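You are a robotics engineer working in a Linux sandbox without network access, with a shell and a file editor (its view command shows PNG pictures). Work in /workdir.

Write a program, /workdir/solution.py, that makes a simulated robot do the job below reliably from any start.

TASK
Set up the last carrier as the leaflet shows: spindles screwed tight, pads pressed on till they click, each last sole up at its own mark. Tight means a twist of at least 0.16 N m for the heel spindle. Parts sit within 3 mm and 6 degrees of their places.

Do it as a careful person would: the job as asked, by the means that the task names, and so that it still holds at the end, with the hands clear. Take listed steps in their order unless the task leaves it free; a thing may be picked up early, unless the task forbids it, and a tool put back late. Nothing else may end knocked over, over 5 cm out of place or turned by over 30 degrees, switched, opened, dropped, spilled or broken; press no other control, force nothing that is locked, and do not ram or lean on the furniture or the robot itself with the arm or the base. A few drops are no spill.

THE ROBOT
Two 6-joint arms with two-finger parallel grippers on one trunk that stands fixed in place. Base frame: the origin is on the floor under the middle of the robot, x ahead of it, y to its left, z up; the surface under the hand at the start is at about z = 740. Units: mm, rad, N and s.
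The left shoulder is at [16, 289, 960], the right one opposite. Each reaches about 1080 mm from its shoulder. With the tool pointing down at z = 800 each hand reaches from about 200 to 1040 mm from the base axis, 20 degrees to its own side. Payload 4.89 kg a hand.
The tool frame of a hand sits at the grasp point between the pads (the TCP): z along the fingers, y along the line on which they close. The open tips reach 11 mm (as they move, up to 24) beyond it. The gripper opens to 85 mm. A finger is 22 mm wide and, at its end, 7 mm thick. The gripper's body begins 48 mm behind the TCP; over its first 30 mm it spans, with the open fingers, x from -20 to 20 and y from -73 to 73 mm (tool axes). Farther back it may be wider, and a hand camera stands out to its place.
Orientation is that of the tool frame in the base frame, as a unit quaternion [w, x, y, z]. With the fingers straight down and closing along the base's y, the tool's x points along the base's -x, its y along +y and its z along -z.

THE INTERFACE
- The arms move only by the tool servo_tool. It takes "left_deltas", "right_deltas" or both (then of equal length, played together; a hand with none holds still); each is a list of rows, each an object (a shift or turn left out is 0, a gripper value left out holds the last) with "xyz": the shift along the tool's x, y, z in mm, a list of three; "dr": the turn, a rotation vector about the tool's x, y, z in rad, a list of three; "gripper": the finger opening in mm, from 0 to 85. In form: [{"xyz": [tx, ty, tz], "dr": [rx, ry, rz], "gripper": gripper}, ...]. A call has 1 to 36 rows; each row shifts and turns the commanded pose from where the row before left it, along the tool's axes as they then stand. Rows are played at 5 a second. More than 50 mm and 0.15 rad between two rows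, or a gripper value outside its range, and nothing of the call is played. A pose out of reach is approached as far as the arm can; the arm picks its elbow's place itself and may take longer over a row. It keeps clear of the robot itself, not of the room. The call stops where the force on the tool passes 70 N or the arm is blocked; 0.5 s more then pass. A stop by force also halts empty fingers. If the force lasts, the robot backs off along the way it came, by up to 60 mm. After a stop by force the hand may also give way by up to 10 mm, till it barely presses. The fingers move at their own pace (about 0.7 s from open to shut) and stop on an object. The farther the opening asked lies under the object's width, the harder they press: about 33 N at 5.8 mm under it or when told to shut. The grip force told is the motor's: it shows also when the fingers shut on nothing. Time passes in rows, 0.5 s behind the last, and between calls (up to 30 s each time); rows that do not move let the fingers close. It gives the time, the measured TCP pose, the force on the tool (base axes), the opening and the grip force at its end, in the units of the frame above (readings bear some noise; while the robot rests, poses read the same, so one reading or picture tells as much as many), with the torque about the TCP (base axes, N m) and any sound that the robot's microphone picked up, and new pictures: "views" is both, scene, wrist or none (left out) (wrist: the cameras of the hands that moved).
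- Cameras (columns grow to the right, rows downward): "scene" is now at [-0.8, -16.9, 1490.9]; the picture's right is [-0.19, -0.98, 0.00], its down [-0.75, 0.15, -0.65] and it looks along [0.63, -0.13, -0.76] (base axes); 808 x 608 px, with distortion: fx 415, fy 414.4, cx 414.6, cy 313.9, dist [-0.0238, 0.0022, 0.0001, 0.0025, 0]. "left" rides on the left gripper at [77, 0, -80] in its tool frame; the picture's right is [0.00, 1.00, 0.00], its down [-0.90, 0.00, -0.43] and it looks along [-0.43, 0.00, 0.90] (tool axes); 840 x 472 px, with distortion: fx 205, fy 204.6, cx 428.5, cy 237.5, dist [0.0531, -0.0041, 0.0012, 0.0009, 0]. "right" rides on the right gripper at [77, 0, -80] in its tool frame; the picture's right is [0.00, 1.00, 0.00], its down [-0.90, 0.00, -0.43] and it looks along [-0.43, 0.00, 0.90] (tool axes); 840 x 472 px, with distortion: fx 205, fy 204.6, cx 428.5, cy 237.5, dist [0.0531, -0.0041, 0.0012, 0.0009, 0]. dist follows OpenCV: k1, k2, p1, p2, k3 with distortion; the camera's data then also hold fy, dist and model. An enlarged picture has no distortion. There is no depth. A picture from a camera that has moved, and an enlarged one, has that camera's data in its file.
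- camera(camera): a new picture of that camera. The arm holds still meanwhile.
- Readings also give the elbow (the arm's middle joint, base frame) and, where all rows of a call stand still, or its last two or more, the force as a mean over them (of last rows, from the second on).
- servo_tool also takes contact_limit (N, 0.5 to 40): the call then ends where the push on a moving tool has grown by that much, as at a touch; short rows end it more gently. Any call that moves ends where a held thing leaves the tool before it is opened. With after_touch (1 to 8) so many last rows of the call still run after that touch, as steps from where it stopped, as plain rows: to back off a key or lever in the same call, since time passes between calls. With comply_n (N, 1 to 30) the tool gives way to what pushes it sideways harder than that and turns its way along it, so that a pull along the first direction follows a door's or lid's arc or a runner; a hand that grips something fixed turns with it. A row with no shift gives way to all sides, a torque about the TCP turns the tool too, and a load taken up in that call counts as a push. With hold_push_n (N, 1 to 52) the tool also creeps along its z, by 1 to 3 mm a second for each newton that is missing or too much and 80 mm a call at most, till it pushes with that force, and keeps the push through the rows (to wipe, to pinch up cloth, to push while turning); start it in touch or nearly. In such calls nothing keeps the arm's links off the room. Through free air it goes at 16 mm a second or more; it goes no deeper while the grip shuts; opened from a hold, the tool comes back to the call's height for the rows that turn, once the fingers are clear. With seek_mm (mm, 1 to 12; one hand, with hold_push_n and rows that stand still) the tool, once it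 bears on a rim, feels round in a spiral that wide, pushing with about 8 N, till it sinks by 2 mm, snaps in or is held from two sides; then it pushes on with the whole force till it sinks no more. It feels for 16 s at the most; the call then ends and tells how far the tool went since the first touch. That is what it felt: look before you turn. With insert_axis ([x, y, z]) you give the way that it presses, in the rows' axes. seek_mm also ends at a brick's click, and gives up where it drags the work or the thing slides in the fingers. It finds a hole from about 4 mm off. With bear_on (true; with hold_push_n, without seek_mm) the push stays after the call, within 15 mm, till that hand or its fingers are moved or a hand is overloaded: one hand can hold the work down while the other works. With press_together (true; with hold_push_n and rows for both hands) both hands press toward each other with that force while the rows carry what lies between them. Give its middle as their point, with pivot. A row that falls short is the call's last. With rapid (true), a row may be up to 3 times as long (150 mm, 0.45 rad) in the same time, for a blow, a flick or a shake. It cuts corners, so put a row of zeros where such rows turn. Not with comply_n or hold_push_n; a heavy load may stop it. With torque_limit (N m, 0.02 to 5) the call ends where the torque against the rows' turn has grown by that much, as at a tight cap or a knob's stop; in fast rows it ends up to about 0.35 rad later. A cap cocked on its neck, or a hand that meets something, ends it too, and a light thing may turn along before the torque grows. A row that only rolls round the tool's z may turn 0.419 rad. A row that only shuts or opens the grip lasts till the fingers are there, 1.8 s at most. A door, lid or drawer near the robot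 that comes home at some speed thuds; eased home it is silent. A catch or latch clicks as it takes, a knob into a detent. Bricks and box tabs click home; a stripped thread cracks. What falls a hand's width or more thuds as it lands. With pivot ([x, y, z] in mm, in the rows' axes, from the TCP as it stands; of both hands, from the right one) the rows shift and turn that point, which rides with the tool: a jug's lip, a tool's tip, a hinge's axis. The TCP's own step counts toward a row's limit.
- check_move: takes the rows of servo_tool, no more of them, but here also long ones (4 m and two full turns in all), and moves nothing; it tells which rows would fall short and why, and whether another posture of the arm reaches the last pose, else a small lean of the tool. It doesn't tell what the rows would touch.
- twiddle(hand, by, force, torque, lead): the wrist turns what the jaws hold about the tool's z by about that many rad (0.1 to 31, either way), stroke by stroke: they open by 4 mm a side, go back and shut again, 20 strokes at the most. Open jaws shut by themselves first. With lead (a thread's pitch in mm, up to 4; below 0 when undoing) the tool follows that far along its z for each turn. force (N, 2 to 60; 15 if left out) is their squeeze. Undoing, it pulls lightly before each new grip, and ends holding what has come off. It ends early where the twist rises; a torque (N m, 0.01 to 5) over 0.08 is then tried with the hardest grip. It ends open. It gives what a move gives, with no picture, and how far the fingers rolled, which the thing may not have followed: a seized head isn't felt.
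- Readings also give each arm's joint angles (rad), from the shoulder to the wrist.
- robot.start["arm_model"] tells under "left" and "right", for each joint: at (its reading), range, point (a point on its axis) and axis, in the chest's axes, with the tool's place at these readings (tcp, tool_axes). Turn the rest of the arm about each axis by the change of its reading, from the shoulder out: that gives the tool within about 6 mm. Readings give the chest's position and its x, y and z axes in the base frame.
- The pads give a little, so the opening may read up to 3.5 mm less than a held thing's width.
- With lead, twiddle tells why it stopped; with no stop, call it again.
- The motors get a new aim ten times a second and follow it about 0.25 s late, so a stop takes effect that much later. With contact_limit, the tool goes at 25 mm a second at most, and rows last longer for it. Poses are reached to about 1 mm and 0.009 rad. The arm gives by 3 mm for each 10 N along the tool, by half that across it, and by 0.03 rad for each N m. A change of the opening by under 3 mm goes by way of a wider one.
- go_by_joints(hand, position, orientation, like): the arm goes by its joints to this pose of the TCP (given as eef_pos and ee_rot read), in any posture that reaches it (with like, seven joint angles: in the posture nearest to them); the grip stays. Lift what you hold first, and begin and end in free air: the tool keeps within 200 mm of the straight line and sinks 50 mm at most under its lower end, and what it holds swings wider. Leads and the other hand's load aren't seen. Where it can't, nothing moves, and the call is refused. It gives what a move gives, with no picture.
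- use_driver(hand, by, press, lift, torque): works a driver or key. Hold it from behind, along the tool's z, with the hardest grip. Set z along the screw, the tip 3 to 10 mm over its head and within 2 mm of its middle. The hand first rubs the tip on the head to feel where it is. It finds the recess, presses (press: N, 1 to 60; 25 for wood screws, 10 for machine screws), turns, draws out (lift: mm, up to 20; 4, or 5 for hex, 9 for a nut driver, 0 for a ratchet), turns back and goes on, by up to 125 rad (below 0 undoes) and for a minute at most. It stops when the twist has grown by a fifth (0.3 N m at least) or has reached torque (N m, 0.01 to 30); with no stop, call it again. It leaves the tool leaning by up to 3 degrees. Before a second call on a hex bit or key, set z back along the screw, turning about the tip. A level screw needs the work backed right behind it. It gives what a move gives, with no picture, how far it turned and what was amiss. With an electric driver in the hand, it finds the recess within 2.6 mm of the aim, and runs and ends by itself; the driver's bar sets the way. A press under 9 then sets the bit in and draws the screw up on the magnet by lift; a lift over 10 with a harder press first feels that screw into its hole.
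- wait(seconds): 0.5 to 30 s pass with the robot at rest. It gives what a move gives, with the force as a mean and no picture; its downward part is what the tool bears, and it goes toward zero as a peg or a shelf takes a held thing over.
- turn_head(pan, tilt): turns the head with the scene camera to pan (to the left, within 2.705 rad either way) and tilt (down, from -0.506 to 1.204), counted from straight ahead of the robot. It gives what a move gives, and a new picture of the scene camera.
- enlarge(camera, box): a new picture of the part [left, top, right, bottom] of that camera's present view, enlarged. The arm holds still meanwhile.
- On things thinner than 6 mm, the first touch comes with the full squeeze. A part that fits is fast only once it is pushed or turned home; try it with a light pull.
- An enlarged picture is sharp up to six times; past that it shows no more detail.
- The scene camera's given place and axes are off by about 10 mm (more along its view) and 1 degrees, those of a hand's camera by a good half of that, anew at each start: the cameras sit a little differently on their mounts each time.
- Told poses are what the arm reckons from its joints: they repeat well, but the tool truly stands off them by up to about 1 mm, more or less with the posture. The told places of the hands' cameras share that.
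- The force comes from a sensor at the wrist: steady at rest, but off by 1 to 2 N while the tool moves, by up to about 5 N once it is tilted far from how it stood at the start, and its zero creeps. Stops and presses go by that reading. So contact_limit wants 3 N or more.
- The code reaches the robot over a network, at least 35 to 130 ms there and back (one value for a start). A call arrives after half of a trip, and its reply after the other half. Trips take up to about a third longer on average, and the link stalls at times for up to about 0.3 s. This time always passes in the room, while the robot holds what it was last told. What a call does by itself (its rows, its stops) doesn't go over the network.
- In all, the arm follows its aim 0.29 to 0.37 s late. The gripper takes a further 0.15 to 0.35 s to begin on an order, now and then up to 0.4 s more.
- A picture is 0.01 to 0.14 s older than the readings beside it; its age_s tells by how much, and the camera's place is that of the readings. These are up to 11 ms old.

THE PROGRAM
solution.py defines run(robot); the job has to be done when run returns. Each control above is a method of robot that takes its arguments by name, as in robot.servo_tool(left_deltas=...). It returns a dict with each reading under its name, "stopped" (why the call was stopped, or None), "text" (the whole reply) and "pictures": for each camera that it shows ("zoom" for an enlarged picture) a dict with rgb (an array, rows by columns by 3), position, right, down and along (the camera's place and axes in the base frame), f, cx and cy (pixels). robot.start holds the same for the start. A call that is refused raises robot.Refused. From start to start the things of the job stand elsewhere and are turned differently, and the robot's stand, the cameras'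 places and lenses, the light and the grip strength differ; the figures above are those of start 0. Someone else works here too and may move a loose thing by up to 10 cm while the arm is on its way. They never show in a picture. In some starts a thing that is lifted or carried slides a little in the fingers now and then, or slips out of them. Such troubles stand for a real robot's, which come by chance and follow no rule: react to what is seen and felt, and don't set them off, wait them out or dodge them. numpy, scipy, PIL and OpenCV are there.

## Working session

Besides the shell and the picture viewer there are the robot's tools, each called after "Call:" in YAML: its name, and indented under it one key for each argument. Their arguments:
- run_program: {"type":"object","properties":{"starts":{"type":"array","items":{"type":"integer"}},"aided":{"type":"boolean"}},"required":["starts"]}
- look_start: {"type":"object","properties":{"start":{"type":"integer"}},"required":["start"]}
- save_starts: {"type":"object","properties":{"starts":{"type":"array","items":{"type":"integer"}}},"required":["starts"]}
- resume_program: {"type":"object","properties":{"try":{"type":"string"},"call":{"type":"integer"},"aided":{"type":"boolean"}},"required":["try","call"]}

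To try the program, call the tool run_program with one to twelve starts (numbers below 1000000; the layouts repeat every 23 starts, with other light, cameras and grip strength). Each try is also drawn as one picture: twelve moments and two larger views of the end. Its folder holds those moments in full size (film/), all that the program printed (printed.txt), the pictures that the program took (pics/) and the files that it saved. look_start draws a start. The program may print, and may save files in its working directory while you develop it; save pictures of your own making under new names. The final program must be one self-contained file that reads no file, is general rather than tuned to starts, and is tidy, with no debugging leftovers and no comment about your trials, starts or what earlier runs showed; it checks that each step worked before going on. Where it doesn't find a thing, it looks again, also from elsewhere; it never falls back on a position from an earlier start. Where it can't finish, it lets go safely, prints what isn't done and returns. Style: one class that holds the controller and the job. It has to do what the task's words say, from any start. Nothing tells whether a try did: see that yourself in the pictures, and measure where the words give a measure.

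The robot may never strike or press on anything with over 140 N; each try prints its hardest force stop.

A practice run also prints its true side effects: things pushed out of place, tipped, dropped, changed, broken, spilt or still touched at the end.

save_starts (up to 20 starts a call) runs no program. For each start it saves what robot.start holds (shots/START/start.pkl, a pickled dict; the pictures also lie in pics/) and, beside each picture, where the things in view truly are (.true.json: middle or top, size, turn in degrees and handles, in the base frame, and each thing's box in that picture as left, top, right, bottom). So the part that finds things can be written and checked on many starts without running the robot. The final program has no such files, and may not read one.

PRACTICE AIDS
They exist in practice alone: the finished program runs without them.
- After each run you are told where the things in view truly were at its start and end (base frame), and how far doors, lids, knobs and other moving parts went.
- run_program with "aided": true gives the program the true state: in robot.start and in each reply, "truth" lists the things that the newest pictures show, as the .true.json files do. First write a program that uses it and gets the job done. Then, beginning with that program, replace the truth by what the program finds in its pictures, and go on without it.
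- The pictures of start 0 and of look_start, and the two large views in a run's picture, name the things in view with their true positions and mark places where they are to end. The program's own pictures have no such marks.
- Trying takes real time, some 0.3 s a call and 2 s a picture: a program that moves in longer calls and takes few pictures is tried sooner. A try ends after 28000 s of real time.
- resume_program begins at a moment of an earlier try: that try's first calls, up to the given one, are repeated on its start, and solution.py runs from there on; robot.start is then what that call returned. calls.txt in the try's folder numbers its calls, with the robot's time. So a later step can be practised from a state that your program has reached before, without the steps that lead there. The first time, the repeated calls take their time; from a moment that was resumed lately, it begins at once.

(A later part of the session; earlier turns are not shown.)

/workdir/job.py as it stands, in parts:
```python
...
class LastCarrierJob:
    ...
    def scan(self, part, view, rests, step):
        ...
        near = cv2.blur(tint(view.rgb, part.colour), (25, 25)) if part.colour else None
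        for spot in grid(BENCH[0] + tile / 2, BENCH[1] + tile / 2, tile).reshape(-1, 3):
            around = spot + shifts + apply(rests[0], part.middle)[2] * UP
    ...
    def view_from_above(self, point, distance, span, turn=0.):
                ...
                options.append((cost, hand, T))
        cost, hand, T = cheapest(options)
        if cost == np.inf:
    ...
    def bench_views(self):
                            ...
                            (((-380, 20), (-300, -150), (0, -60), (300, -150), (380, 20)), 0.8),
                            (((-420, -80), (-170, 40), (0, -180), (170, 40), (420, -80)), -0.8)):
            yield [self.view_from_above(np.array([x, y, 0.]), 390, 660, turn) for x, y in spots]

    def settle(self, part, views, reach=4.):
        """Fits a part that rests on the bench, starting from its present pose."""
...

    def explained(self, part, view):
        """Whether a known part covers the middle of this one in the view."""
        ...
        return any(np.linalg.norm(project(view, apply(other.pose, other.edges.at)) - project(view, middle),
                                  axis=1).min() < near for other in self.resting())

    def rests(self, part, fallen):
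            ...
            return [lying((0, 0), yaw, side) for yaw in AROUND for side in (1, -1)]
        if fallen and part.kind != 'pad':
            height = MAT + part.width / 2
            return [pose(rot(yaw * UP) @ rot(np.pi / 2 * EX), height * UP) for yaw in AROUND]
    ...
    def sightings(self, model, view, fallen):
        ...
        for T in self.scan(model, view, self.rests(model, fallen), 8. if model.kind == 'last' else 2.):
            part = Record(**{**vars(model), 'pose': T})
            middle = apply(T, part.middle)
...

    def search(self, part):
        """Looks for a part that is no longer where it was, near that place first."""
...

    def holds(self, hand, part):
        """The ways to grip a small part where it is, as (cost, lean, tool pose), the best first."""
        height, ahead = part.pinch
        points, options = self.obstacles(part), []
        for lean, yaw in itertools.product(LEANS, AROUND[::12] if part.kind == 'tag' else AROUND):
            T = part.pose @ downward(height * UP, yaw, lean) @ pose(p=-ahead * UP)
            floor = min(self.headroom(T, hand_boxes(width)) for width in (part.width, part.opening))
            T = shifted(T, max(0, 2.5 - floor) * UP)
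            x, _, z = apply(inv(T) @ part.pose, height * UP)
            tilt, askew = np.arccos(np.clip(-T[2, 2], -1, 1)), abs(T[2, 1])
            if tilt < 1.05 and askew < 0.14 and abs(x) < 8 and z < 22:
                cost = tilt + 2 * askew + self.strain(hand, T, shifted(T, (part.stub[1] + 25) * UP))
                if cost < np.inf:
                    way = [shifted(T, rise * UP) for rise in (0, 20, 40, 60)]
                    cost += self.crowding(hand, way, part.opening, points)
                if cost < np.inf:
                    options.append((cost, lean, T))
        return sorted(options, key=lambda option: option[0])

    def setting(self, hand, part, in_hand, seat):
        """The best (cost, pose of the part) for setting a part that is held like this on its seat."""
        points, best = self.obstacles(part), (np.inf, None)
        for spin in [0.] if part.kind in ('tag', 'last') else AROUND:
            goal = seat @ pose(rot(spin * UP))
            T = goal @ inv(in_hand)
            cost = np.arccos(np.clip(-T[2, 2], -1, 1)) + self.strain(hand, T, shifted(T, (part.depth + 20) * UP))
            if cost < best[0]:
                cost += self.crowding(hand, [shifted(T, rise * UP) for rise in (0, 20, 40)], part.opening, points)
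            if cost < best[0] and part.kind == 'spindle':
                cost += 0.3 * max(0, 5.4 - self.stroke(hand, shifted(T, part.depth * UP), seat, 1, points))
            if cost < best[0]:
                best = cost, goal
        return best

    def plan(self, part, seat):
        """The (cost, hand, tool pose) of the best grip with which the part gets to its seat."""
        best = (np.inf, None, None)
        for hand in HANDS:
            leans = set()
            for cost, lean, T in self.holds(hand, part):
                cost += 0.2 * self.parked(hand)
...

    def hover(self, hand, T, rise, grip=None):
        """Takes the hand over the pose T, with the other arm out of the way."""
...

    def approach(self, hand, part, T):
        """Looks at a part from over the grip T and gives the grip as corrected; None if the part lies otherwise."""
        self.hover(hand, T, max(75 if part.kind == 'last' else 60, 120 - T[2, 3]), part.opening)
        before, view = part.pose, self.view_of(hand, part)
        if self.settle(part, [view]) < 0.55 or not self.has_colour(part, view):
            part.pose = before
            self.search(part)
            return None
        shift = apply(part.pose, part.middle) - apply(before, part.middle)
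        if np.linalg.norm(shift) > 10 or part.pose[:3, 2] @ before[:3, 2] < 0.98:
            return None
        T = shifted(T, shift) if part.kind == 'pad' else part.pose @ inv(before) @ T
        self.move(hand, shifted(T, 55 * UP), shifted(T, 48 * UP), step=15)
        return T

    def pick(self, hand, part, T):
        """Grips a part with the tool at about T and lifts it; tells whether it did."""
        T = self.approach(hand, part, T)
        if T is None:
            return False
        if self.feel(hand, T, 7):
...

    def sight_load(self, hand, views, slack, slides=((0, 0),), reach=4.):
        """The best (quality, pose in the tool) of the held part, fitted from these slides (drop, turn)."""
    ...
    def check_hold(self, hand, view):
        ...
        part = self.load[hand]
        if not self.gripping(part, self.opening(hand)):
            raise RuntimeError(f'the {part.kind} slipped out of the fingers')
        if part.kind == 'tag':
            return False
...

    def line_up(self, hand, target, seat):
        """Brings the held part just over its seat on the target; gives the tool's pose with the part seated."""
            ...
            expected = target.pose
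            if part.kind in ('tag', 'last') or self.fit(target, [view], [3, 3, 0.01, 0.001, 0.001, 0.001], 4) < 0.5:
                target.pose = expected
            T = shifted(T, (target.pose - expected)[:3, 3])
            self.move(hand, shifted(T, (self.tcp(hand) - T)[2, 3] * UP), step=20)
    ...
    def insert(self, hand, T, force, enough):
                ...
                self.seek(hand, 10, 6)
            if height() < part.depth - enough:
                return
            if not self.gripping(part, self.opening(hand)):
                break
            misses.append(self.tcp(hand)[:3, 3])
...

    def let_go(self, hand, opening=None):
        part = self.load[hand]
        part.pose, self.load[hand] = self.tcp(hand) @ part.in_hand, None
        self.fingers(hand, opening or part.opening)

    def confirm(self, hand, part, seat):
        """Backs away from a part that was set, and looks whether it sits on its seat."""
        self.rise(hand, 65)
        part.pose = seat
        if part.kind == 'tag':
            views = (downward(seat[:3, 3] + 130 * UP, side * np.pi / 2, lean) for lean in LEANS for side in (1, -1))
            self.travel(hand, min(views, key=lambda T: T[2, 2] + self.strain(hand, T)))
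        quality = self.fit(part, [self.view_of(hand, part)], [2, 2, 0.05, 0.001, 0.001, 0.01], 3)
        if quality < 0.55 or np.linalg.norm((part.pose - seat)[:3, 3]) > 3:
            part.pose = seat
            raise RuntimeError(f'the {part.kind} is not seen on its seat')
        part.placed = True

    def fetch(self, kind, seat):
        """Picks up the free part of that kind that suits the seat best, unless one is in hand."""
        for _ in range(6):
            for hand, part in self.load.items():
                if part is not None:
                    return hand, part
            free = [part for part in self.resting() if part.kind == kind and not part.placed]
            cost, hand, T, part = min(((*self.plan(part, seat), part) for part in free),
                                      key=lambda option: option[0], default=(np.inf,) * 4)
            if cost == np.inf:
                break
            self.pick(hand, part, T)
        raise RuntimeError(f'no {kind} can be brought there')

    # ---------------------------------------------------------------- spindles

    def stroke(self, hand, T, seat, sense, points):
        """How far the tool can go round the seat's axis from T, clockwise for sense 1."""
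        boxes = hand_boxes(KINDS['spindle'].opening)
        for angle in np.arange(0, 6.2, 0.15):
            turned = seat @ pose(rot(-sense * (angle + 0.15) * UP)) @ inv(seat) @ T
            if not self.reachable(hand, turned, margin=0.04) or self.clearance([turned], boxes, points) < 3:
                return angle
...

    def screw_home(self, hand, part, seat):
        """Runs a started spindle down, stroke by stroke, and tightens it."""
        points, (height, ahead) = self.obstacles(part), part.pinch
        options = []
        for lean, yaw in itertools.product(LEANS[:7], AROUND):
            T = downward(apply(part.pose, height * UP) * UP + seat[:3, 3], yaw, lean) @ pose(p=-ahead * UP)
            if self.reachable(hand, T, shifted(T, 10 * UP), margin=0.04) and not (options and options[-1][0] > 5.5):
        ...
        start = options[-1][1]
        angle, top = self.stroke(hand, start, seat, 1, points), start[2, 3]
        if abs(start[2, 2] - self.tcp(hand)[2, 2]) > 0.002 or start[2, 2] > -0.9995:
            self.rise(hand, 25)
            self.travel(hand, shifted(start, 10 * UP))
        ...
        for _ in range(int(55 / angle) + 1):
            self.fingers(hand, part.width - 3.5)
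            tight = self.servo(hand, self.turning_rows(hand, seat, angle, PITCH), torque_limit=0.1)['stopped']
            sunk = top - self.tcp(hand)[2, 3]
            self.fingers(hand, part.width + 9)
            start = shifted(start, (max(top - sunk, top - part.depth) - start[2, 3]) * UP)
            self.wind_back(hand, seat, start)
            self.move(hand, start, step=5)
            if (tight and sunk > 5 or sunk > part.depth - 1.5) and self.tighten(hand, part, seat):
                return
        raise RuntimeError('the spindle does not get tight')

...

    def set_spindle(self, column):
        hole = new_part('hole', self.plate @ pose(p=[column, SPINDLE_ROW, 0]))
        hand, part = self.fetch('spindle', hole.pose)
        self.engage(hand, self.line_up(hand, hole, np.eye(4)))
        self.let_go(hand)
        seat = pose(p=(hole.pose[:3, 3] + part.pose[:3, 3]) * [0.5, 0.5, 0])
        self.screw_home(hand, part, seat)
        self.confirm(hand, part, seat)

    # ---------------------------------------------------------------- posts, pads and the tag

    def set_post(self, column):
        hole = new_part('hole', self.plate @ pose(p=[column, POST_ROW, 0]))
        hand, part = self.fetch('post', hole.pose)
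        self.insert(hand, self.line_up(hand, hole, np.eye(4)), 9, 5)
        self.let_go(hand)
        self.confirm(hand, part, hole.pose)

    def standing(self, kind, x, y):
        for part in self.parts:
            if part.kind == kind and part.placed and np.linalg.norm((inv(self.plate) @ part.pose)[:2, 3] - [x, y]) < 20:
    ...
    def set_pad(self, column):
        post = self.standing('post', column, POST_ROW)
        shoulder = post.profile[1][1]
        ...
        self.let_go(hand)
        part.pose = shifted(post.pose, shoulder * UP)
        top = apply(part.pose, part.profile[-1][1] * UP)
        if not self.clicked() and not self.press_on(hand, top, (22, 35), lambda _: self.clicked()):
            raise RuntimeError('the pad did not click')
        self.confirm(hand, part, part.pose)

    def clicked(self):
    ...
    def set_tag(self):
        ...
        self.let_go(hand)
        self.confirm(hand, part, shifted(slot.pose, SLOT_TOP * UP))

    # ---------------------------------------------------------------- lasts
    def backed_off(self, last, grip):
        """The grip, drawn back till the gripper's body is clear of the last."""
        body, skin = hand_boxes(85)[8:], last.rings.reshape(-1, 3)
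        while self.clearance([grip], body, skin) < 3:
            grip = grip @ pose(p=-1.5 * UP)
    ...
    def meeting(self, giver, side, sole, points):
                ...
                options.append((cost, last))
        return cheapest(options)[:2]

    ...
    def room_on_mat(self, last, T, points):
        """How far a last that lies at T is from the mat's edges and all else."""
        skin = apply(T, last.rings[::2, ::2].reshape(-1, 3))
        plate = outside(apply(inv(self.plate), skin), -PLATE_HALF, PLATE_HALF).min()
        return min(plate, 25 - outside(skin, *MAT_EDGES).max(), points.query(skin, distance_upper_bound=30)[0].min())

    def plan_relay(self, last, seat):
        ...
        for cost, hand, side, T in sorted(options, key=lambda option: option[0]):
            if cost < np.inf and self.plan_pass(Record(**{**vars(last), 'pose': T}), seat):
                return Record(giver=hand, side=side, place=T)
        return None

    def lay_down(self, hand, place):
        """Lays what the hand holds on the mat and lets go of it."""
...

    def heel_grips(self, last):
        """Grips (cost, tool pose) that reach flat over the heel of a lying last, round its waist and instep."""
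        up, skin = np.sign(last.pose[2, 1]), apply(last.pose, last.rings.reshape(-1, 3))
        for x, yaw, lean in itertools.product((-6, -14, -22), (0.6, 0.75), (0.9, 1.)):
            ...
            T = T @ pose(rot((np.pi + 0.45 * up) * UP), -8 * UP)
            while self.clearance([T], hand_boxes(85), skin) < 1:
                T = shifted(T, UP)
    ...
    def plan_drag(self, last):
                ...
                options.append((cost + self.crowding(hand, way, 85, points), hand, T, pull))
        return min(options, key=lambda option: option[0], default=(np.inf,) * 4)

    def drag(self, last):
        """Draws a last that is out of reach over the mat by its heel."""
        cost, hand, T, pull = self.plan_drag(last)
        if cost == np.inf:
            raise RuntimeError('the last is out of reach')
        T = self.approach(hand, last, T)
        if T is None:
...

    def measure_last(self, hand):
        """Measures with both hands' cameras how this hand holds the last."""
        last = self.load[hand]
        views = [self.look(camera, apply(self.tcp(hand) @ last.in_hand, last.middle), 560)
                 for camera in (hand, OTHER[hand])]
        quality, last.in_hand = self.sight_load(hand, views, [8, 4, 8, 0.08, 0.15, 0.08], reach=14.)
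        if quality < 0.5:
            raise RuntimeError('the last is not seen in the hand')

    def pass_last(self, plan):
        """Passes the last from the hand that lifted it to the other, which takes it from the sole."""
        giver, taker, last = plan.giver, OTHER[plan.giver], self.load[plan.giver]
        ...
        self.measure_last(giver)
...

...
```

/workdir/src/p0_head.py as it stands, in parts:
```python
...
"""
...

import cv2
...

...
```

```bash
cd /workdir/dev && cp -r ../src /tmp/src_pre019 && head -12 d3.py && python3 - <<'E'
from ed import *
# ---- constants
sub('p0_head.py',("BENCH = np.array([[-520., -270.], [520., 170.]])","BENCH = np.array([[-520., -270.], [520., 170.]])\nTABLE_TOP = np.array([[-560., -280.], [560., 280.]])"),
 ("""    'slot': Record(""","""    'plate': Record(profile=[(1, -0.1), (1, 0)], section=PLATE_HALF, colour=None),
    'slot': Record("""),
 ("0.7, -0.7, 0.85, -0.85)","0.7, -0.7, 0.85, -0.85, 1.)"),
 ("pinch=(43., 6.)","pinch=(36., 8.)"),
 ('''def finger_reach(opening):''','''def tilt(T):
    """The tool's angle from pointing straight down."""
    return np.arccos(np.clip(-T[2, 2], -1, 1))


def finger_reach(opening):'''),
 ('''def lying(p''','''def skin(part, T):
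    return apply(T, part.rings.reshape(-1, 3))


def moved(part, T):
    """A copy of the part at another pose."""
    return Record(**{**vars(part), 'pose': T})


def lying(p'''),
 ("import itertools\n","import itertools\nfrom functools import partial\n"))
sub('p1_motion.py',("apply(part.pose, part.rings.reshape(-1, 3)[::3])","skin(part, part.pose)[::3]"))
sub('p3_fit.py',("grid(BENCH[0] + tile / 2, BENCH[1] + tile / 2, tile)","grid(*TABLE_TOP + tile / 2, tile)"))
# ---- survey
between('p4_survey.py','    def settle(self','    def explained(self','''    def grounded(self, part, view):
        """The part's pose, moved along the line of sight till it rests on the plate, the mat or the table."""
        middle = apply(part.pose, part.middle)
        ray = middle - view.pose[:3, 3]
        floor = self.floor(middle) if outside(middle, *MAT_EDGES) > 12 else max(self.floor(middle), MAT)
        height = LYING_HEIGHT if part.kind == 'last' else middle[2] - skin(part, part.pose)[:, 2].min()
        return shifted(part.pose, ray / ray[2] * (floor + height - middle[2]))

    def settle(self, part, views, reach=4.):
        """Fits a part that rests on the bench, starting from its present pose."""
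        if part.kind == 'last':
            part.pose = self.grounded(part, views[-1])
            return self.fit(part, views, [15, 15, 0.3, 0.01, 0.01, 0.2], 4 * reach)
        if abs(part.pose[2, 2]) < 0.6:
            part.pose = self.grounded(part, views[-1])
            free = [5, 0.1, 0.1] if len(views) > 1 else [0.05, 0.001, 0.001]
            return self.fit(part, views, [5, 5, *free, 0.15], reach)
        if part.kind != 'pad':
            return self.fit(part, views, [5, 5, 0.05, 0.001, 0.001, 0.1 if part.kind == 'tag' else 0.001], reach)
        part.pose = pose(p=apply(part.pose, part.middle) - part.middle)
        spot, best = apply(self.grounded(part, views[-1]), part.middle), None
        for lean in [np.zeros(3)] + [0.5 * level(angle) for angle in AROUND[::4]]:
            leaning = lean.any()
            part.pose = pose(rot(lean), spot - 3 * leaning * UP) @ pose(p=-part.middle)
            slack = [5, 5, 0.3, 0.15, 0.15, 0.001] if leaning else [5, 5, 0.05, 0.001, 0.001, 0.001]
            quality = self.fit(part, views, slack, reach) - 0.06 * leaning
            if best is None or quality > best[0]:
                best = quality, part.pose
            if best[0] > 0.9:
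                break
        part.pose = best[1]
        if self.shows_hole(part, views[-1]):
            part.pose = part.pose @ pose(rot(np.pi * EX), 2 * part.middle)
            self.fit(part, views, [2, 2, 0.05, 0.001, 0.001, 0.001], 2)
        return best[0]

    @staticmethod
    def shows_hole(pad, view):
        """Whether the upper face of the pad has the hole in it that belongs underneath."""
        rings = lathe([(2.5, pad.profile[-1][1]), (9, pad.profile[-1][1])])
        inner, outer = sample(view.rgb[..., 0], project(view, apply(pad.pose, rings[[0, -1]])))
        return np.percentile(inner, 40) < 0.7 * np.percentile(outer, 30)

''')
sub('p4_survey.py',("        if fallen and part.kind != 'pad':\n","        if fallen:\n"),
("part = Record(**{**vars(model), 'pose': T})","part = moved(model, T)"),
("""(0, -180), (170, 40), (420, -80)), -0.8)):""","""(0, -180), (170, 40), (420, -80)), -0.8),
                            (((-380, 150), (-120, 120), (120, 120), (380, 150)), 0)):"""))
between('p4_survey.py','    def search(self',None,'''    def review(self, view):
        """Takes those loose parts for lost that the view should show and does not."""
        for part in self.resting():
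            twin_lost = any(other.lost and (other.kind, other.colour) == ('last', part.colour) for other in self.parts)
            if (not part.placed and not twin_lost and self.in_sight(view, skin(part, part.pose)).mean() > 0.9
                    and not self.explained(part, view) and self.settle(moved(part, part.pose), [view]) < 0.35):
                part.lost = True

    def search(self, part):
        """Looks for a part that is no longer where it was, near that place first."""
        part.lost, part.placed = True, False
        spot = np.r_[np.clip(part.pose[:2, 3], BENCH[0] + 100, BENCH[1] - 100), 0]
        near = ([self.view_from_above(spot, 330, 600, turn)] for turn in (0, 1.2))
        for views in itertools.chain(near, self.bench_views()):
            self.review(views[0])
            if self.discover(views) or self.discover(views, fallen=True):
                return
        if part.lost:
            raise RuntimeError(f'a {part.kind} was not found again')

    def follow_plate(self):
        """Looks whether the plate still lies where it did, and shifts all that is on it if not."""
        view = self.view_from_above(self.plate[:3, 3], 420, 760)
        plate, slack = new_part('plate', self.plate), [8, 8, 0.01, 0.001, 0.001, 0.05]
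        quality = self.fit(plate, [view], slack, 8)
        if quality < 0.5:
            turns = [self.plate @ pose(rot(turn * UP)) for turn in np.linspace(-0.4, 0.4, 17)]
            for T in self.scan(plate, view, turns, 6.)[:6]:
                other = moved(plate, T)
                quality, plate = max((quality, plate), (self.fit(other, [view], slack, 10), other),
                                     key=lambda fit: fit[0])
        shift = plate.pose @ inv(self.plate)
        if quality > 0.5 and np.linalg.norm(apply(shift @ self.plate, HOLES) - apply(self.plate, HOLES), axis=1).max() > 3:
            self.plate = plate.pose
            for part in self.parts:
                if part.placed:
                    part.pose = shift @ part.pose
''')
sub('p4_survey.py',("axis=1).min() < near for other in self.resting())","axis=1).min() < near for other in self.resting(part))"))
# ---- parts
between('p5_parts.py','    def holds(self','    def hover(self','''    def holds(self, hand, part):
        """The ways to grip a small part where it is, as (cost, tool pose), the best first."""
        height, ahead = part.pinch
        pinch, axis = apply(part.pose, height * UP), part.pose[:3, 0 if part.kind == 'tag' else 2]
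        points, options = self.obstacles(part), []
        for lean, yaw in itertools.product(LEANS, heading(axis) + AROUND):
            T = downward(pinch, yaw, lean) @ pose(p=-ahead * UP)
            askew = abs(T[:3, 1] @ axis)
            if askew > 0.14:
                continue
            floor = min(self.headroom(T, hand_boxes(width)) for width in (part.width, part.opening))
            corner = np.array([11 * np.clip(lean / 0.4, -1, 1), 0, finger_reach(part.width) - ahead])
            share = max(0, 2.5 - floor) / -(T[2, :3] @ corner)
            T = T @ pose(p=-share * corner)
            cost = abs(lean) + 2 * askew + self.strain(hand, T, shifted(T, (part.stub[1] + 25) * UP))
            if share < 0.75 and cost < np.inf:
                cost += self.crowding(hand, [shifted(T, rise * UP) for rise in (0, 20, 40, 60)], part.opening, points)
                options.append((cost, T))
        return sorted((option for option in options if option[0] < np.inf), key=lambda option: option[0])

    def setting(self, hand, part, in_hand, seat):
        """The best (cost, pose of the part) for setting a part that is held like this on its seat."""
        points, best = self.obstacles(part), (np.inf, None)
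        for spin in [0.] if part.kind in ('tag', 'last') else AROUND:
            goal = seat @ pose(rot(spin * UP))
            T = goal @ inv(in_hand)
            if tilt(T) > 1.1 or self.headroom(T, hand_boxes(part.width)) < 0.5:
                continue
            cost = tilt(T) + self.strain(hand, T, shifted(T, (part.depth + 20) * UP))
            if cost < best[0]:
                cost += self.crowding(hand, [shifted(T, rise * UP) for rise in (0, 20, 40)], part.opening, points)
            if cost < best[0] and part.kind == 'spindle':
                cost += 0.3 * max(0, 5.4 - self.stroke(hand, shifted(T, part.depth * UP), seat, 1, points))
            if cost < best[0]:
                best = cost, goal
        return best

    def plan(self, part, seat):
        """The (cost, hand, tool pose) of the best grip with which the part gets to its seat."""
        best = (np.inf, None, None)
        for hand in HANDS:
            tried = set()
            for cost, T in self.holds(hand, part):
                cost, in_hand = cost + 0.2 * self.parked(hand), inv(T) @ part.pose
                angle = round(20 * np.arctan2(in_hand[0, 2], -in_hand[2, 2]))
                if angle not in tried and cost < best[0]:
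                    tried.add(angle)
                    best = cheapest([best, (cost + self.setting(hand, part, in_hand, seat)[0], hand, T)])
        return best

    def plan_turn(self, part, seat):
        """A way to lay a fallen or overturned part on its side so that it can be brought to its seat."""
        points, options = self.obstacles(part), []
        spots = grid((-390, -165), (390, 75), 30).reshape(-1, 3)
        spots = spots[np.abs(outside(apply(inv(self.plate), spots), -PLATE_HALF, PLATE_HALF)) > 40]
        room = KDTree(points[points[:, 2] > 1, :2]).query(spots[:, :2])[0].clip(0, 90)
        spots = spots[np.argsort(np.linalg.norm(spots, axis=1) / 20 - room)[:5]]
        spots[:, 2] = self.floor(spots) + part.width / 2
        for hand in HANDS:
            grips = [(cost, T, inv(T) @ part.pose) for cost, T in self.holds(hand, part)]
            for cost, T, in_hand in [grip for grip in grips if abs(grip[2][0, 2]) > 0.6][:2]:
                lean = -np.arctan(in_hand[2, 2] / in_hand[0, 2])
                for spot, yaw in itertools.product(spots, AROUND[::2]):
                    B = downward(spot, yaw, lean) @ pose(p=-apply(in_hand, part.pinch[0] * UP))
                    if self.headroom(B, hand_boxes(part.width)) > 1:
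                        options.append((cost + self.strain(hand, B, shifted(B, 50 * UP)), hand, T, B, B @ in_hand))
        for cost, hand, T, B, place in sorted(options, key=lambda option: option[0]):
            if (cost < np.inf and self.crowding(hand, [B, shifted(B, 30 * UP)], part.opening, points) < np.inf
                    and self.plan(moved(part, place), seat)[0] < np.inf):
                return Record(giver=hand, grip=T, place=B)
        return None

''')
between('p5_parts.py','    def approach(self','    def pick(self','''    def approach(self, hand, part, T):
        """Looks at a part from over the grip T and gives the grip as corrected; None if the part lies otherwise."""
        before, views = part.pose, []
        rise = max(75 if part.kind == 'last' else 60, 120 - T[2, 3])
        fallen = part.kind != 'last' and abs(before[2, 2]) < 0.6
        for aside in (70, 0) if fallen else (0,):
            self.hover(hand, shifted(T, aside * T[:3, 1]), rise, part.opening)
            views.append(self.view_of(hand, part))
        if self.settle(part, views) < 0.55 or not self.has_colour(part, views[-1]):
            part.pose = before
            self.search(part)
            return None
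        shift = apply(part.pose, part.middle) - apply(before, part.middle)
        if np.linalg.norm(shift) > 10 or part.pose[:3, 2] @ before[:3, 2] < 0.98:
            return None
        T = shifted(T, shift) if part.kind == 'pad' or fallen else part.pose @ inv(before) @ T
        self.move(hand, shifted(T, 55 * UP), shifted(T, 48 * UP), step=15)
        return T

''')
between('p5_parts.py','    def sight_load(self','    def line_up(self','''    def sight_load(self, hand, views, slack, slides=((0, 0),), reach=4., way=None):
        """The best (quality, pose in the tool) of the held part, fitted from these slides (along the way, turn)."""
        part, tool = self.load[hand], self.tcp(hand)
        forward = unit(np.cross(tool[:3, 1], UP if way is None else -way))
        axes = pose(np.array([forward, tool[:3, 1], np.cross(forward, tool[:3, 1])]).T, apply(tool, 12 * UP))
        fits = []
        for drop, turn in slides:
            part.pose = axes @ twist([0, 0, -drop, 0, turn, 0]) @ inv(axes) @ tool @ part.in_hand
            fits.append((self.fit(part, views, slack, reach, axes), inv(tool) @ part.pose))
        return max(fits, key=lambda fit: fit[0])

    def require_hold(self, hand):
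        if not self.gripping(self.load[hand], self.opening(hand)):
            raise RuntimeError(f'the {self.load[hand].kind} slipped out of the fingers')

    def check_hold(self, hand, view):
        """Makes sure that the hand still holds its part, and allows for a slide; tells whether it slid."""
        part = self.load[hand]
        self.require_hold(hand)
        if part.kind == 'tag':
            return False
        quality, _ = self.sight_load(hand, [view], [0.3, 1, 1.5, 0.002, 0.02, 0.002], reach=3.)
        if quality > 0.8:
            return False
        turns = (0,) if part.kind == 'pad' else (0, -0.2, 0.2)
        better, in_hand = self.sight_load(hand, [view], [0.3, 1, 3, 0.03, 0.1 if turns[-1] else 0.002, 0.002],
                                          itertools.product(range(0, 46, 5), turns))
        if better < quality + 0.12 or np.linalg.norm(skin(part, in_hand) - skin(part, part.in_hand), axis=1).max() < 4:
            return False
        part.in_hand = in_hand
        return True

''')
sub('p5_parts.py',('''            if part.kind in ('tag', 'last') or self.fit(target, [view], [3, 3, 0.01, 0.001, 0.001, 0.001], 4) < 0.5:
                target.pose = expected
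''','''            if part.kind not in ('tag', 'last') and self.fit(target, [view], UPRIGHT, 4) < 0.5:
                target.pose = expected
                if not self.troubles:
                    raise RuntimeError(f'the {target.kind} is not seen in its place')
'''),("            if not self.gripping(part, self.opening(hand)):\n                break\n            misses","            self.require_hold(hand)\n            misses"),
("            if height() < part.depth - enough:\n                return\n            self.require_hold(hand)\n","            self.require_hold(hand)\n            if height() < part.depth - enough:\n                return\n"))
sub('p0_head.py',("PITCH = 1.5","PITCH = 1.5\nUPRIGHT = (3, 3, 0.01, 0.001, 0.001, 0.001)"),("        self.sounds = ''","        self.sounds = ''\n        self.troubles = []"))
between('p5_parts.py','    def let_go(self','    # ---------------------------------------------------------------- spindles','''    def let_go(self, hand, opening=None):
        part = self.load[hand]
        part.hand, part.grip = hand, self.tcp(hand)
        part.pose, self.load[hand] = part.grip @ part.in_hand, None
        self.fingers(hand, opening or part.opening)

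    def lay_down(self, hand, place):
        """Lays what the hand holds on the bench and lets go of it."""
        part = self.load[hand]
        T = place @ inv(part.in_hand)
        self.hover(hand, T, 50)
        self.move(hand, shifted(T, 50 * UP), shifted(T, 35 * UP), step=15)
        self.require_hold(hand)
        self.feel(hand, shifted(T, -12 * UP), 5, step=3)
        self.let_go(hand)
        part.pose = place
        self.rise(hand, 60)

    def seen_on_seat(self, part, view):
        """Fits a part that was set, and gives how far it is from its seat; infinite if it is not seen there."""
        part.pose = part.seat
        if part.kind == 'last':
            quality = self.fit(part, [view], [2, 2, 3, 0.03, 0.02, 0.15], 12, part.seat @ pose(p=part.thimble))
        else:
            quality = self.fit(part, [view], [2, 2, 0.05, 0.001, 0.001, 0.01], 3)
        if quality < 0.55 or not self.has_colour(part, view):
            part.pose = part.seat
            return np.inf
        return np.linalg.norm((part.pose - part.seat)[:3, 3])

    def confirm(self, part):
        """Backs away from a part that was set, and looks whether it sits on its seat."""
        hand = part.hand
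        self.rise(hand, max(0, 65 + (part.grip - self.tcp(hand))[2, 3]))
        if part.kind == 'tag':
            spot = part.seat[:3, 3] + 130 * UP
            views = (downward(spot, side * np.pi / 2, lean) for lean in LEANS for side in (1, -1))
            self.travel(hand, min(views, key=lambda T: tilt(T) + self.strain(hand, T)))
        if self.seen_on_seat(part, self.view_of(hand, part)) > 3:
            raise RuntimeError(f'the {part.kind} is not seen on its seat')

    def fetch(self, kind, seat):
        """Picks up the free part of that kind that suits the seat best, unless one is in hand."""
        for _ in range(8):
            for hand, part in self.load.items():
                if part is not None and self.setting(hand, part, part.in_hand, seat)[0] < np.inf:
                    return hand, part
                if part is not None:
                    self.put_back(hand)
            free = [part for part in self.resting() if part.kind == kind and not part.placed]
            if not free:
                self.search(next(part for part in self.parts if part.kind == kind and part.lost))
                continue
            cost, hand, T, part = cheapest((*self.plan(part, seat), part) for part in free)
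            if cost < np.inf:
                self.pick(hand, part, T)
                continue
            way = self.plan_turn(free[0], seat) if kind != 'tag' else None
            if way is None:
                break
            if self.pick(way.giver, free[0], way.grip):
                self.lay_down(way.giver, way.place @ free[0].in_hand)
        raise RuntimeError(f'no {kind} can be brought there')

''')
sub('p5_parts.py',("""    def screw_home(self, hand, part, seat):
        \"\"\"Runs a started spindle down, stroke by stroke, and tightens it.\"\"\"
        points, (height, ahead) = self.obstacles(part), part.pinch
""","""    def screw_home(self, part):
        \"\"\"Runs a started spindle down, stroke by stroke, and tightens it.\"\"\"
        hand, seat, points, (height, ahead) = part.hand, part.seat, self.obstacles(part), part.pinch
"""),
("T = downward(apply(part.pose, height * UP) * UP + seat[:3, 3], yaw, lean) @ pose(p=-ahead * UP)","T = downward(apply(seat, (part.standing + height) * UP), yaw, lean) @ pose(p=-ahead * UP)"),
("""        angle, top = self.stroke(hand, start, seat, 1, points), start[2, 3]
        if abs(start[2, 2] - self.tcp(hand)[2, 2]) > 0.002 or start[2, 2] > -0.9995:
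""","""        angle, home = self.stroke(hand, start, seat, 1, points), start[2, 3] - part.standing
        if self.troubles or abs(start[2, 2] - self.tcp(hand)[2, 2]) > 0.002 or start[2, 2] > -0.9995:
"""),
("""            self.fingers(hand, part.width - 3.5)
""","""            if self.fingers(hand, part.width - 3.5) < part.width - 3:
                raise RuntimeError('the spindle is not between the fingers')
"""),
("""            sunk = top - self.tcp(hand)[2, 3]
""","""            part.standing = max(0, self.tcp(hand)[2, 3] - home)
"""),
("""            start = shifted(start, (max(top - sunk, top - part.depth) - start[2, 3]) * UP)
""","""            start = shifted(start, (home + part.standing - start[2, 3]) * UP)
"""),
("""            if (tight and sunk > 5 or sunk > part.depth - 1.5) and self.tighten(hand, part, seat):
                return
""","""            if part.standing < (4 if tight else 1) and self.tighten(hand, part, seat):
                return self.confirm(part)
"""))
between('p5_parts.py','    def set_spindle(self','    def standing(self','''    def set_spindle(self, column):
        hole = new_part('hole', self.plate @ pose(p=[column, SPINDLE_ROW, 0]))
        hand, part = self.fetch('spindle', hole.pose)
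        self.engage(hand, self.line_up(hand, hole, np.eye(4)))
        self.let_go(hand)
        part.seat = pose(p=(hole.pose[:3, 3] + part.pose[:3, 3]) * [0.5, 0.5, 0])
        part.standing = float(np.clip(part.pose[2, 3], part.depth - 3, part.depth))
        return part

    # ---------------------------------------------------------------- posts, pads and the tag

    def set_post(self, column):
        hole = new_part('hole', self.plate @ pose(p=[column, POST_ROW, 0]))
        hand, part = self.fetch('post', hole.pose)
        self.insert(hand, self.line_up(hand, hole, np.eye(4)), 9, 5)
        self.let_go(hand)
        part.seat = hole.pose
        return part

''')
sub('p5_parts.py',("def standing(self, kind","def placed_at(self, kind"),("self.standing('post'","self.placed_at('post'"),
('''        part.pose = shifted(post.pose, shoulder * UP)
        top = apply(part.pose, part.profile[-1][1] * UP)
        if not self.clicked() and not self.press_on(hand, top, (22, 35), lambda _: self.clicked()):
            raise RuntimeError('the pad did not click')
        self.confirm(hand, part, part.pose)
''','''        part.seat = shifted(post.pose, shoulder * UP)
        return part

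    def click_home(self, pad):
        top = apply(pad.seat, pad.profile[-1][1] * UP)
        if not self.clicked() and not self.press_on(pad.hand, top, (22, 35), lambda _: self.clicked()):
            raise RuntimeError('the pad did not click')
        self.confirm(pad)
'''),("        self.confirm(hand, part, shifted(slot.pose, SLOT_TOP * UP))\n","        part.seat = shifted(slot.pose, SLOT_TOP * UP)\n        return part\n"))
# ---- lasts
between('p6_lasts.py','    def lay_down(self','    def heel_grips(self','')
sub('p6_lasts.py',("self.plan_pass(Record(**{**vars(last), 'pose': T}), seat)","self.plan_pass(moved(last, T), seat)"),
("return Record(giver=hand, side=side, place=T)","return Record(giver=hand, side=side, sole=None, place=T)"),
("body, skin = hand_boxes(85)[8:], last.rings.reshape(-1, 3)\n        while self.clearance([grip], body, skin) < 3:","while self.clearance([grip], hand_boxes(85)[8:], last.rings.reshape(-1, 3)) < 3:"),
("""        skin = apply(T, last.rings[::2, ::2].reshape(-1, 3))
        plate = outside(apply(inv(self.plate), skin), -PLATE_HALF, PLATE_HALF).min()
        return min(plate, 25 - outside(skin, *MAT_EDGES).max(), points.query(skin, distance_upper_bound=30)[0].min())""",
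"""        hull = skin(last, T)[::5]
        plate = outside(apply(inv(self.plate), hull), -PLATE_HALF, PLATE_HALF).min()
        return min(plate, 25 - outside(hull, *MAT_EDGES).max(), points.query(hull, distance_upper_bound=30)[0].min())"""),
("up, skin = np.sign(last.pose[2, 1]), apply(last.pose, last.rings.reshape(-1, 3))","up, hull = np.sign(last.pose[2, 1]), skin(last, last.pose)"),("hand_boxes(85), skin) < 1","hand_boxes(85), hull) < 1"),
("        return min(options, key=lambda option: option[0], default=(np.inf,) * 4)","        return cheapest(options)"),
("""        cost, hand, T, pull = self.plan_drag(last)
        if cost == np.inf:
            raise RuntimeError('the last is out of reach')
""","""        cost, *way = self.plan_drag(last)
        if cost == np.inf:
            raise RuntimeError('the last is out of reach')
        hand, T, pull = way
"""))
between('p6_lasts.py','    def measure_last(self',None,'''    def measure_last(self, hand):
        """Measures with both hands' cameras how this hand holds the last."""
        last = self.load[hand]
        self.require_hold(hand)
        views = [self.look(camera, apply(self.tcp(hand) @ last.in_hand, last.middle), 560)
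                 for camera in (hand, OTHER[hand])]
        for slides in ([(0, 0)], itertools.product((0, 12, 24), np.linspace(-0.9, 0.9, 7))):
            quality, in_hand = self.sight_load(hand, views, [8, 4, 8, 0.08, 0.15, 0.08], slides, 14.,
                                               self.tcp(hand)[:3, 2])
            if quality > 0.72:
                break
        if quality < 0.5:
            raise RuntimeError('the last is not seen in the hand')
        last.in_hand = in_hand

    def pass_last(self, last):
        """Passes the last from the hand that lifted it to the other, which takes it from the sole."""
        way = last.way
        giver, taker = way.giver, OTHER[way.giver]
        self.park(taker)
        self.travel(giver, way.place @ inv(last.in_hand))
        self.travel(taker, way.place @ way.sole @ pose(p=-80 * UP), grip=SOLE_OPENING)
        self.measure_last(giver)
        if self.hands_apart(inv(last.in_hand), way.sole) < 1:
            self.park(taker)
            return self.put_back(giver)
        grip = self.tcp(giver) @ last.in_hand @ way.sole
        self.move(taker, grip @ pose(p=-70 * UP), grip @ pose(p=-40 * UP), step=15)
        if self.feel(taker, grip, 6) or not self.gripping(last, self.fingers(taker, last.width - 12)):
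            raise RuntimeError('the other hand did not get hold of the last')
        last.in_hand = inv(self.tcp(taker)) @ self.tcp(giver) @ last.in_hand
        self.load = {giver: None, taker: last}
        self.fingers(giver, 70)
        self.move(giver, self.tcp(giver) @ pose(p=-90 * UP), step=15)
        self.fingers(giver, 85)
        self.measure_last(taker)

    def bring_last(self, last, spindle, seat):
        """Gets the last sole up into the hand that can set it on the spindle, and gives that hand."""
        for _ in range(16):
            hand = self.holder(last)
            if last.lost:
                self.search(last)
            elif hand is None:
                last.way = self.plan_pass(last, spindle.pose @ seat) or self.plan_relay(last, spindle.pose @ seat)
                if last.way is None:
                    self.drag(last)
                    continue
                if last.way.sole is not None:
                    self.inspect(OTHER[last.way.giver], spindle, spindle.pose @ seat @ last.way.sole)
                self.pick(last.way.giver, last, last.pose @ last.way.side)
            elif hand != last.way.giver:
                return hand
            elif last.way.sole is None:
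                self.lay_down(hand, last.way.place)
            else:
                self.pass_last(last)
        raise RuntimeError('the last cannot be brought within reach')

    def inspect(self, hand, part, T):
        """Fits a part on the plate in a view from over the tool pose T."""
        self.hover(hand, T, 50, 85)
        before = part.pose
        if self.fit(part, [self.view_of(hand, part)], UPRIGHT) < 0.5:
            part.pose = before
            if not self.troubles:
                raise RuntimeError(f'the {part.kind} is not seen in its place')

    def set_last(self, last):
        spindle = self.placed_at('spindle', last.column, SPINDLE_ROW)
        R = self.plate[:3, :3] @ np.array([EY, EX, -UP]).T
        seat = inv(pose(spindle.pose[:3, :3])) @ pose(R, LAST_SEAT * UP - R @ last.thimble)
        hand = self.bring_last(last, spindle, seat)
        T = self.line_up(hand, spindle, seat)
        self.insert(hand, T, 4, 9)
        self.press(hand, T, 15)
        self.let_go(hand, SOLE_OPENING)
        last.seat = spindle.pose @ seat
        return last

    def seat_last(self, last):
        """Presses a last down over its spindle, and turns it on the pin till it stands straight."""
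        hand = last.hand
        for _ in range(4):
            if not self.press_on(hand, apply(last.seat, HEEL), (12, 20, 32), lambda height: height < 2):
                raise RuntimeError('the last does not go down on its spindle')
            self.hover(hand, last.grip, 65, 85)
            if self.seen_on_seat(last, self.view_of(hand, last)) == np.inf:
                raise RuntimeError('the last is not seen on its spindle')
            askew = rotvec(last.pose @ inv(last.seat))[2]
            if abs(askew) < ASKEW:
                return
            pin = pose(p=apply(last.seat, last.thimble))
            T = last.pose @ last.way.sole
            last.grip = pin @ pose(rot(-askew * UP)) @ inv(pin) @ (T if abs(askew) > 0.08 else last.grip)
            last.grip[2, 3] = T[2, 3]
            self.move(hand, shifted(T, 45 * UP), step=15)
            if not self.feel(hand, T, 6):
                self.fingers(hand, last.width)
                self.move(hand, last.grip, turn=0.03)
                self.fingers(hand, SOLE_OPENING)
        raise RuntimeError('the last does not stand straight')
''')
sub('p0_head.py',("BALANCE, LAST_SEAT, SOLE_OPENING = -15., 30., 76.","BALANCE, LAST_SEAT, SOLE_OPENING, ASKEW = -15., 30., 76., 0.022"),
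("default=(np.inf, None, None))","default=(np.inf, None, None, None))"))
sub('p4_survey.py',("cost, hand, T = cheapest(options)","cost, hand, T = cheapest(options)[:3]"))
open('/workdir/src/p7_job.py','w').write('''
    # ---------------------------------------------------------------- the job

    def put_back(self, hand):
        """Sets the held part down where it was taken from."""
        part = self.load[hand]
        place = part.source
        if part.kind == 'last' and hand != part.way.giver:
            place = pose(rot(heading(place[:3, 0]) * UP) @ rot(np.pi * EX), [*place[:2, 3], MAT + THIMBLE[2]])
        self.lay_down(hand, place)

    def free_hands(self):
        """After a failed step: notes what has slipped away, and takes the hands out of harm's way."""
        for hand, part in self.load.items():
            if part is not None and not self.gripping(part, self.fingers(hand, part.width - 12)):
                part.pose, part.lost, self.load[hand] = self.tcp(hand) @ part.in_hand, True, None
        for hand in sorted(HANDS, key=lambda hand: self.load[hand] is not None):
            T = self.tcp(hand)
            if self.parked(hand):
                continue
            if self.load[hand] is None:
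                self.fingers(hand, self.opening(hand) + 14)
            if self.load[hand] is None or T[2, 3] < 200:
                away = -T[:3, 2] if tilt(T) > 1.2 else UP
                steps = [step for step in range(0, 61, 10) if self.reachable(hand, shifted(T, step * away), margin=-0.1)]
                self.feel(hand, shifted(T, max(steps, default=0) * away), 12)

    def take_stock(self, part):
        """After a failed step: finds the plate and what is lost; gives the part if it is still on its seat."""
        if self.plate is None or not self.fixtures:
            return None
        if part is not None:
            part.pose = part.seat
        dropped = [other for other in self.parts if other.lost]
        if not dropped:
            self.follow_plate()
        if part is not None:
            views = (self.view_from_above(apply(part.seat, part.middle), 260, 400, turn) for turn in (0, 1.5))
            if not any(self.seen_on_seat(part, view) < (20 if part.kind == 'last' else 7) for view in views):
                dropped, part = [part], None
        if dropped:
            self.search(dropped[0])
        return part

    def attempt(self, bring, finish=None, part=None):
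        """Brings a part to its seat and finishes it there, starting over from what is seen after a failure."""
        self.troubles = []
        while True:
            try:
                if self.troubles:
                    self.free_hands()
                    part = self.take_stock(part)
                if part is None:
                    part = bring()
                else:
                    self.hover(part.hand, part.grip, 50, part.opening)
                if finish is not None:
                    finish(part)
                    part.placed = True
                return
            except (RuntimeError, self.robot.Refused) as trouble:
                self.troubles.append(trouble)
                if len(self.troubles) == 7:
                    raise

    def prepare(self):
        if self.plate is None:
            self.find_plate()
        self.survey([view for hand in HANDS for view in self.calibrate(hand)])

    def next_last(self):
        """Sets the last in hand, or else the one nearest to an arm, which makes room for the others."""
        return self.set_last(min(
            (part for part in self.parts if part.kind == 'last' and not part.placed),
            key=lambda last: -1 if self.holder(last) else
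            min(np.linalg.norm(self.root(hand) - last.pose[:3, 3]) for hand in HANDS)))

    def check_lasts(self):
        """Looks at all lasts once more, and straightens those that have been jogged."""
        for last in (part for part in self.parts if part.kind == 'last'):
            view = self.view_from_above(apply(last.seat, last.middle), 260, 460, np.pi / 2)
            if self.seen_on_seat(last, view) > 6 or abs(rotvec(last.pose @ inv(last.seat))[2]) > 1.3 * ASKEW:
                self.attempt(self.next_last, self.seat_last, last)
        self.troubles = []

    def withdraw(self):
        """Sets down what the hands hold and takes them clear of the bench."""
        moves = [self.free_hands] if self.troubles else []
        moves += [partial(self.put_back, hand) for hand in HANDS if self.load[hand] is not None]
        for move in moves + [partial(self.park, hand) for hand in HANDS]:
            try:
                move()
            except (RuntimeError, self.robot.Refused) as trouble:
                print(f'While clearing the hands: {trouble}.')

    def work(self):
        steps = [('finding the parts', self.prepare)]
        for name, bring, finish in (('heel spindle', self.set_spindle, self.screw_home),
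                                    ('toe post', self.set_post, self.confirm),
                                    ('toe pad', self.set_pad, self.click_home)):
            steps += [(f'{name} {number}', partial(bring, column), finish) for number, column in enumerate(COLUMNS, 1)]
        steps += [('lot tag', self.set_tag, self.confirm)]
        steps += [(f'last {number}', self.next_last, self.seat_last) for number in range(1, 5)]
        steps += [('checking the lasts', self.check_lasts)]
        try:
            while steps:
                self.attempt(*steps[0][1:])
                steps.pop(0)
            print('The carrier is set up.')
        except (RuntimeError, self.robot.Refused) as trouble:
            print(f'Stopped because {trouble}. Not done: {", ".join(step[0] for step in steps)}.')
        self.withdraw()

''')
E
cd .. && ./build.sh && python3 -m pyflakes job.py 2>&1 | head
```

```text
class Exp(Dev):
    off = np.zeros(3)
    def insert(self, hand, T, force, enough):
        self.log('OFFSET', self.off); return super().insert(hand, shifted(T, self.off), force, enough)
def run(robot):
    j = Exp(robot); t = time.time()
    j.find_plate(); views = j.calibrate('left') + j.calibrate('right'); j.survey(views)
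    for p in j.parts: j.log(p.kind, p.colour, getattr(p, 'foot', ''), p.pose[:3, 3], p.pose[:3, 2])
    j.save('survey'); x = j.frame['left'][0, 3]
    L = {p.colour[0] + p.foot: p for p in j.parts if p.kind == 'last'}
    def off(v, f):
        def g(*a): j.off = np.array(v, float); f(*a)
1704 solution.py
python3.13: No module named pyflakesTraceback (most recent call last):
  File "<stdin>", line 250, in <module>
  File "/workdir/dev/ed.py", line 5, in sub
    assert s.count(a)==1,(path,a,s.count(a)); s=s.replace(a,b)
           ^^^^^^^^^^^^^
AssertionError: ('/workdir/src/p0_head.py', "        self.sounds = ''", 0)
```

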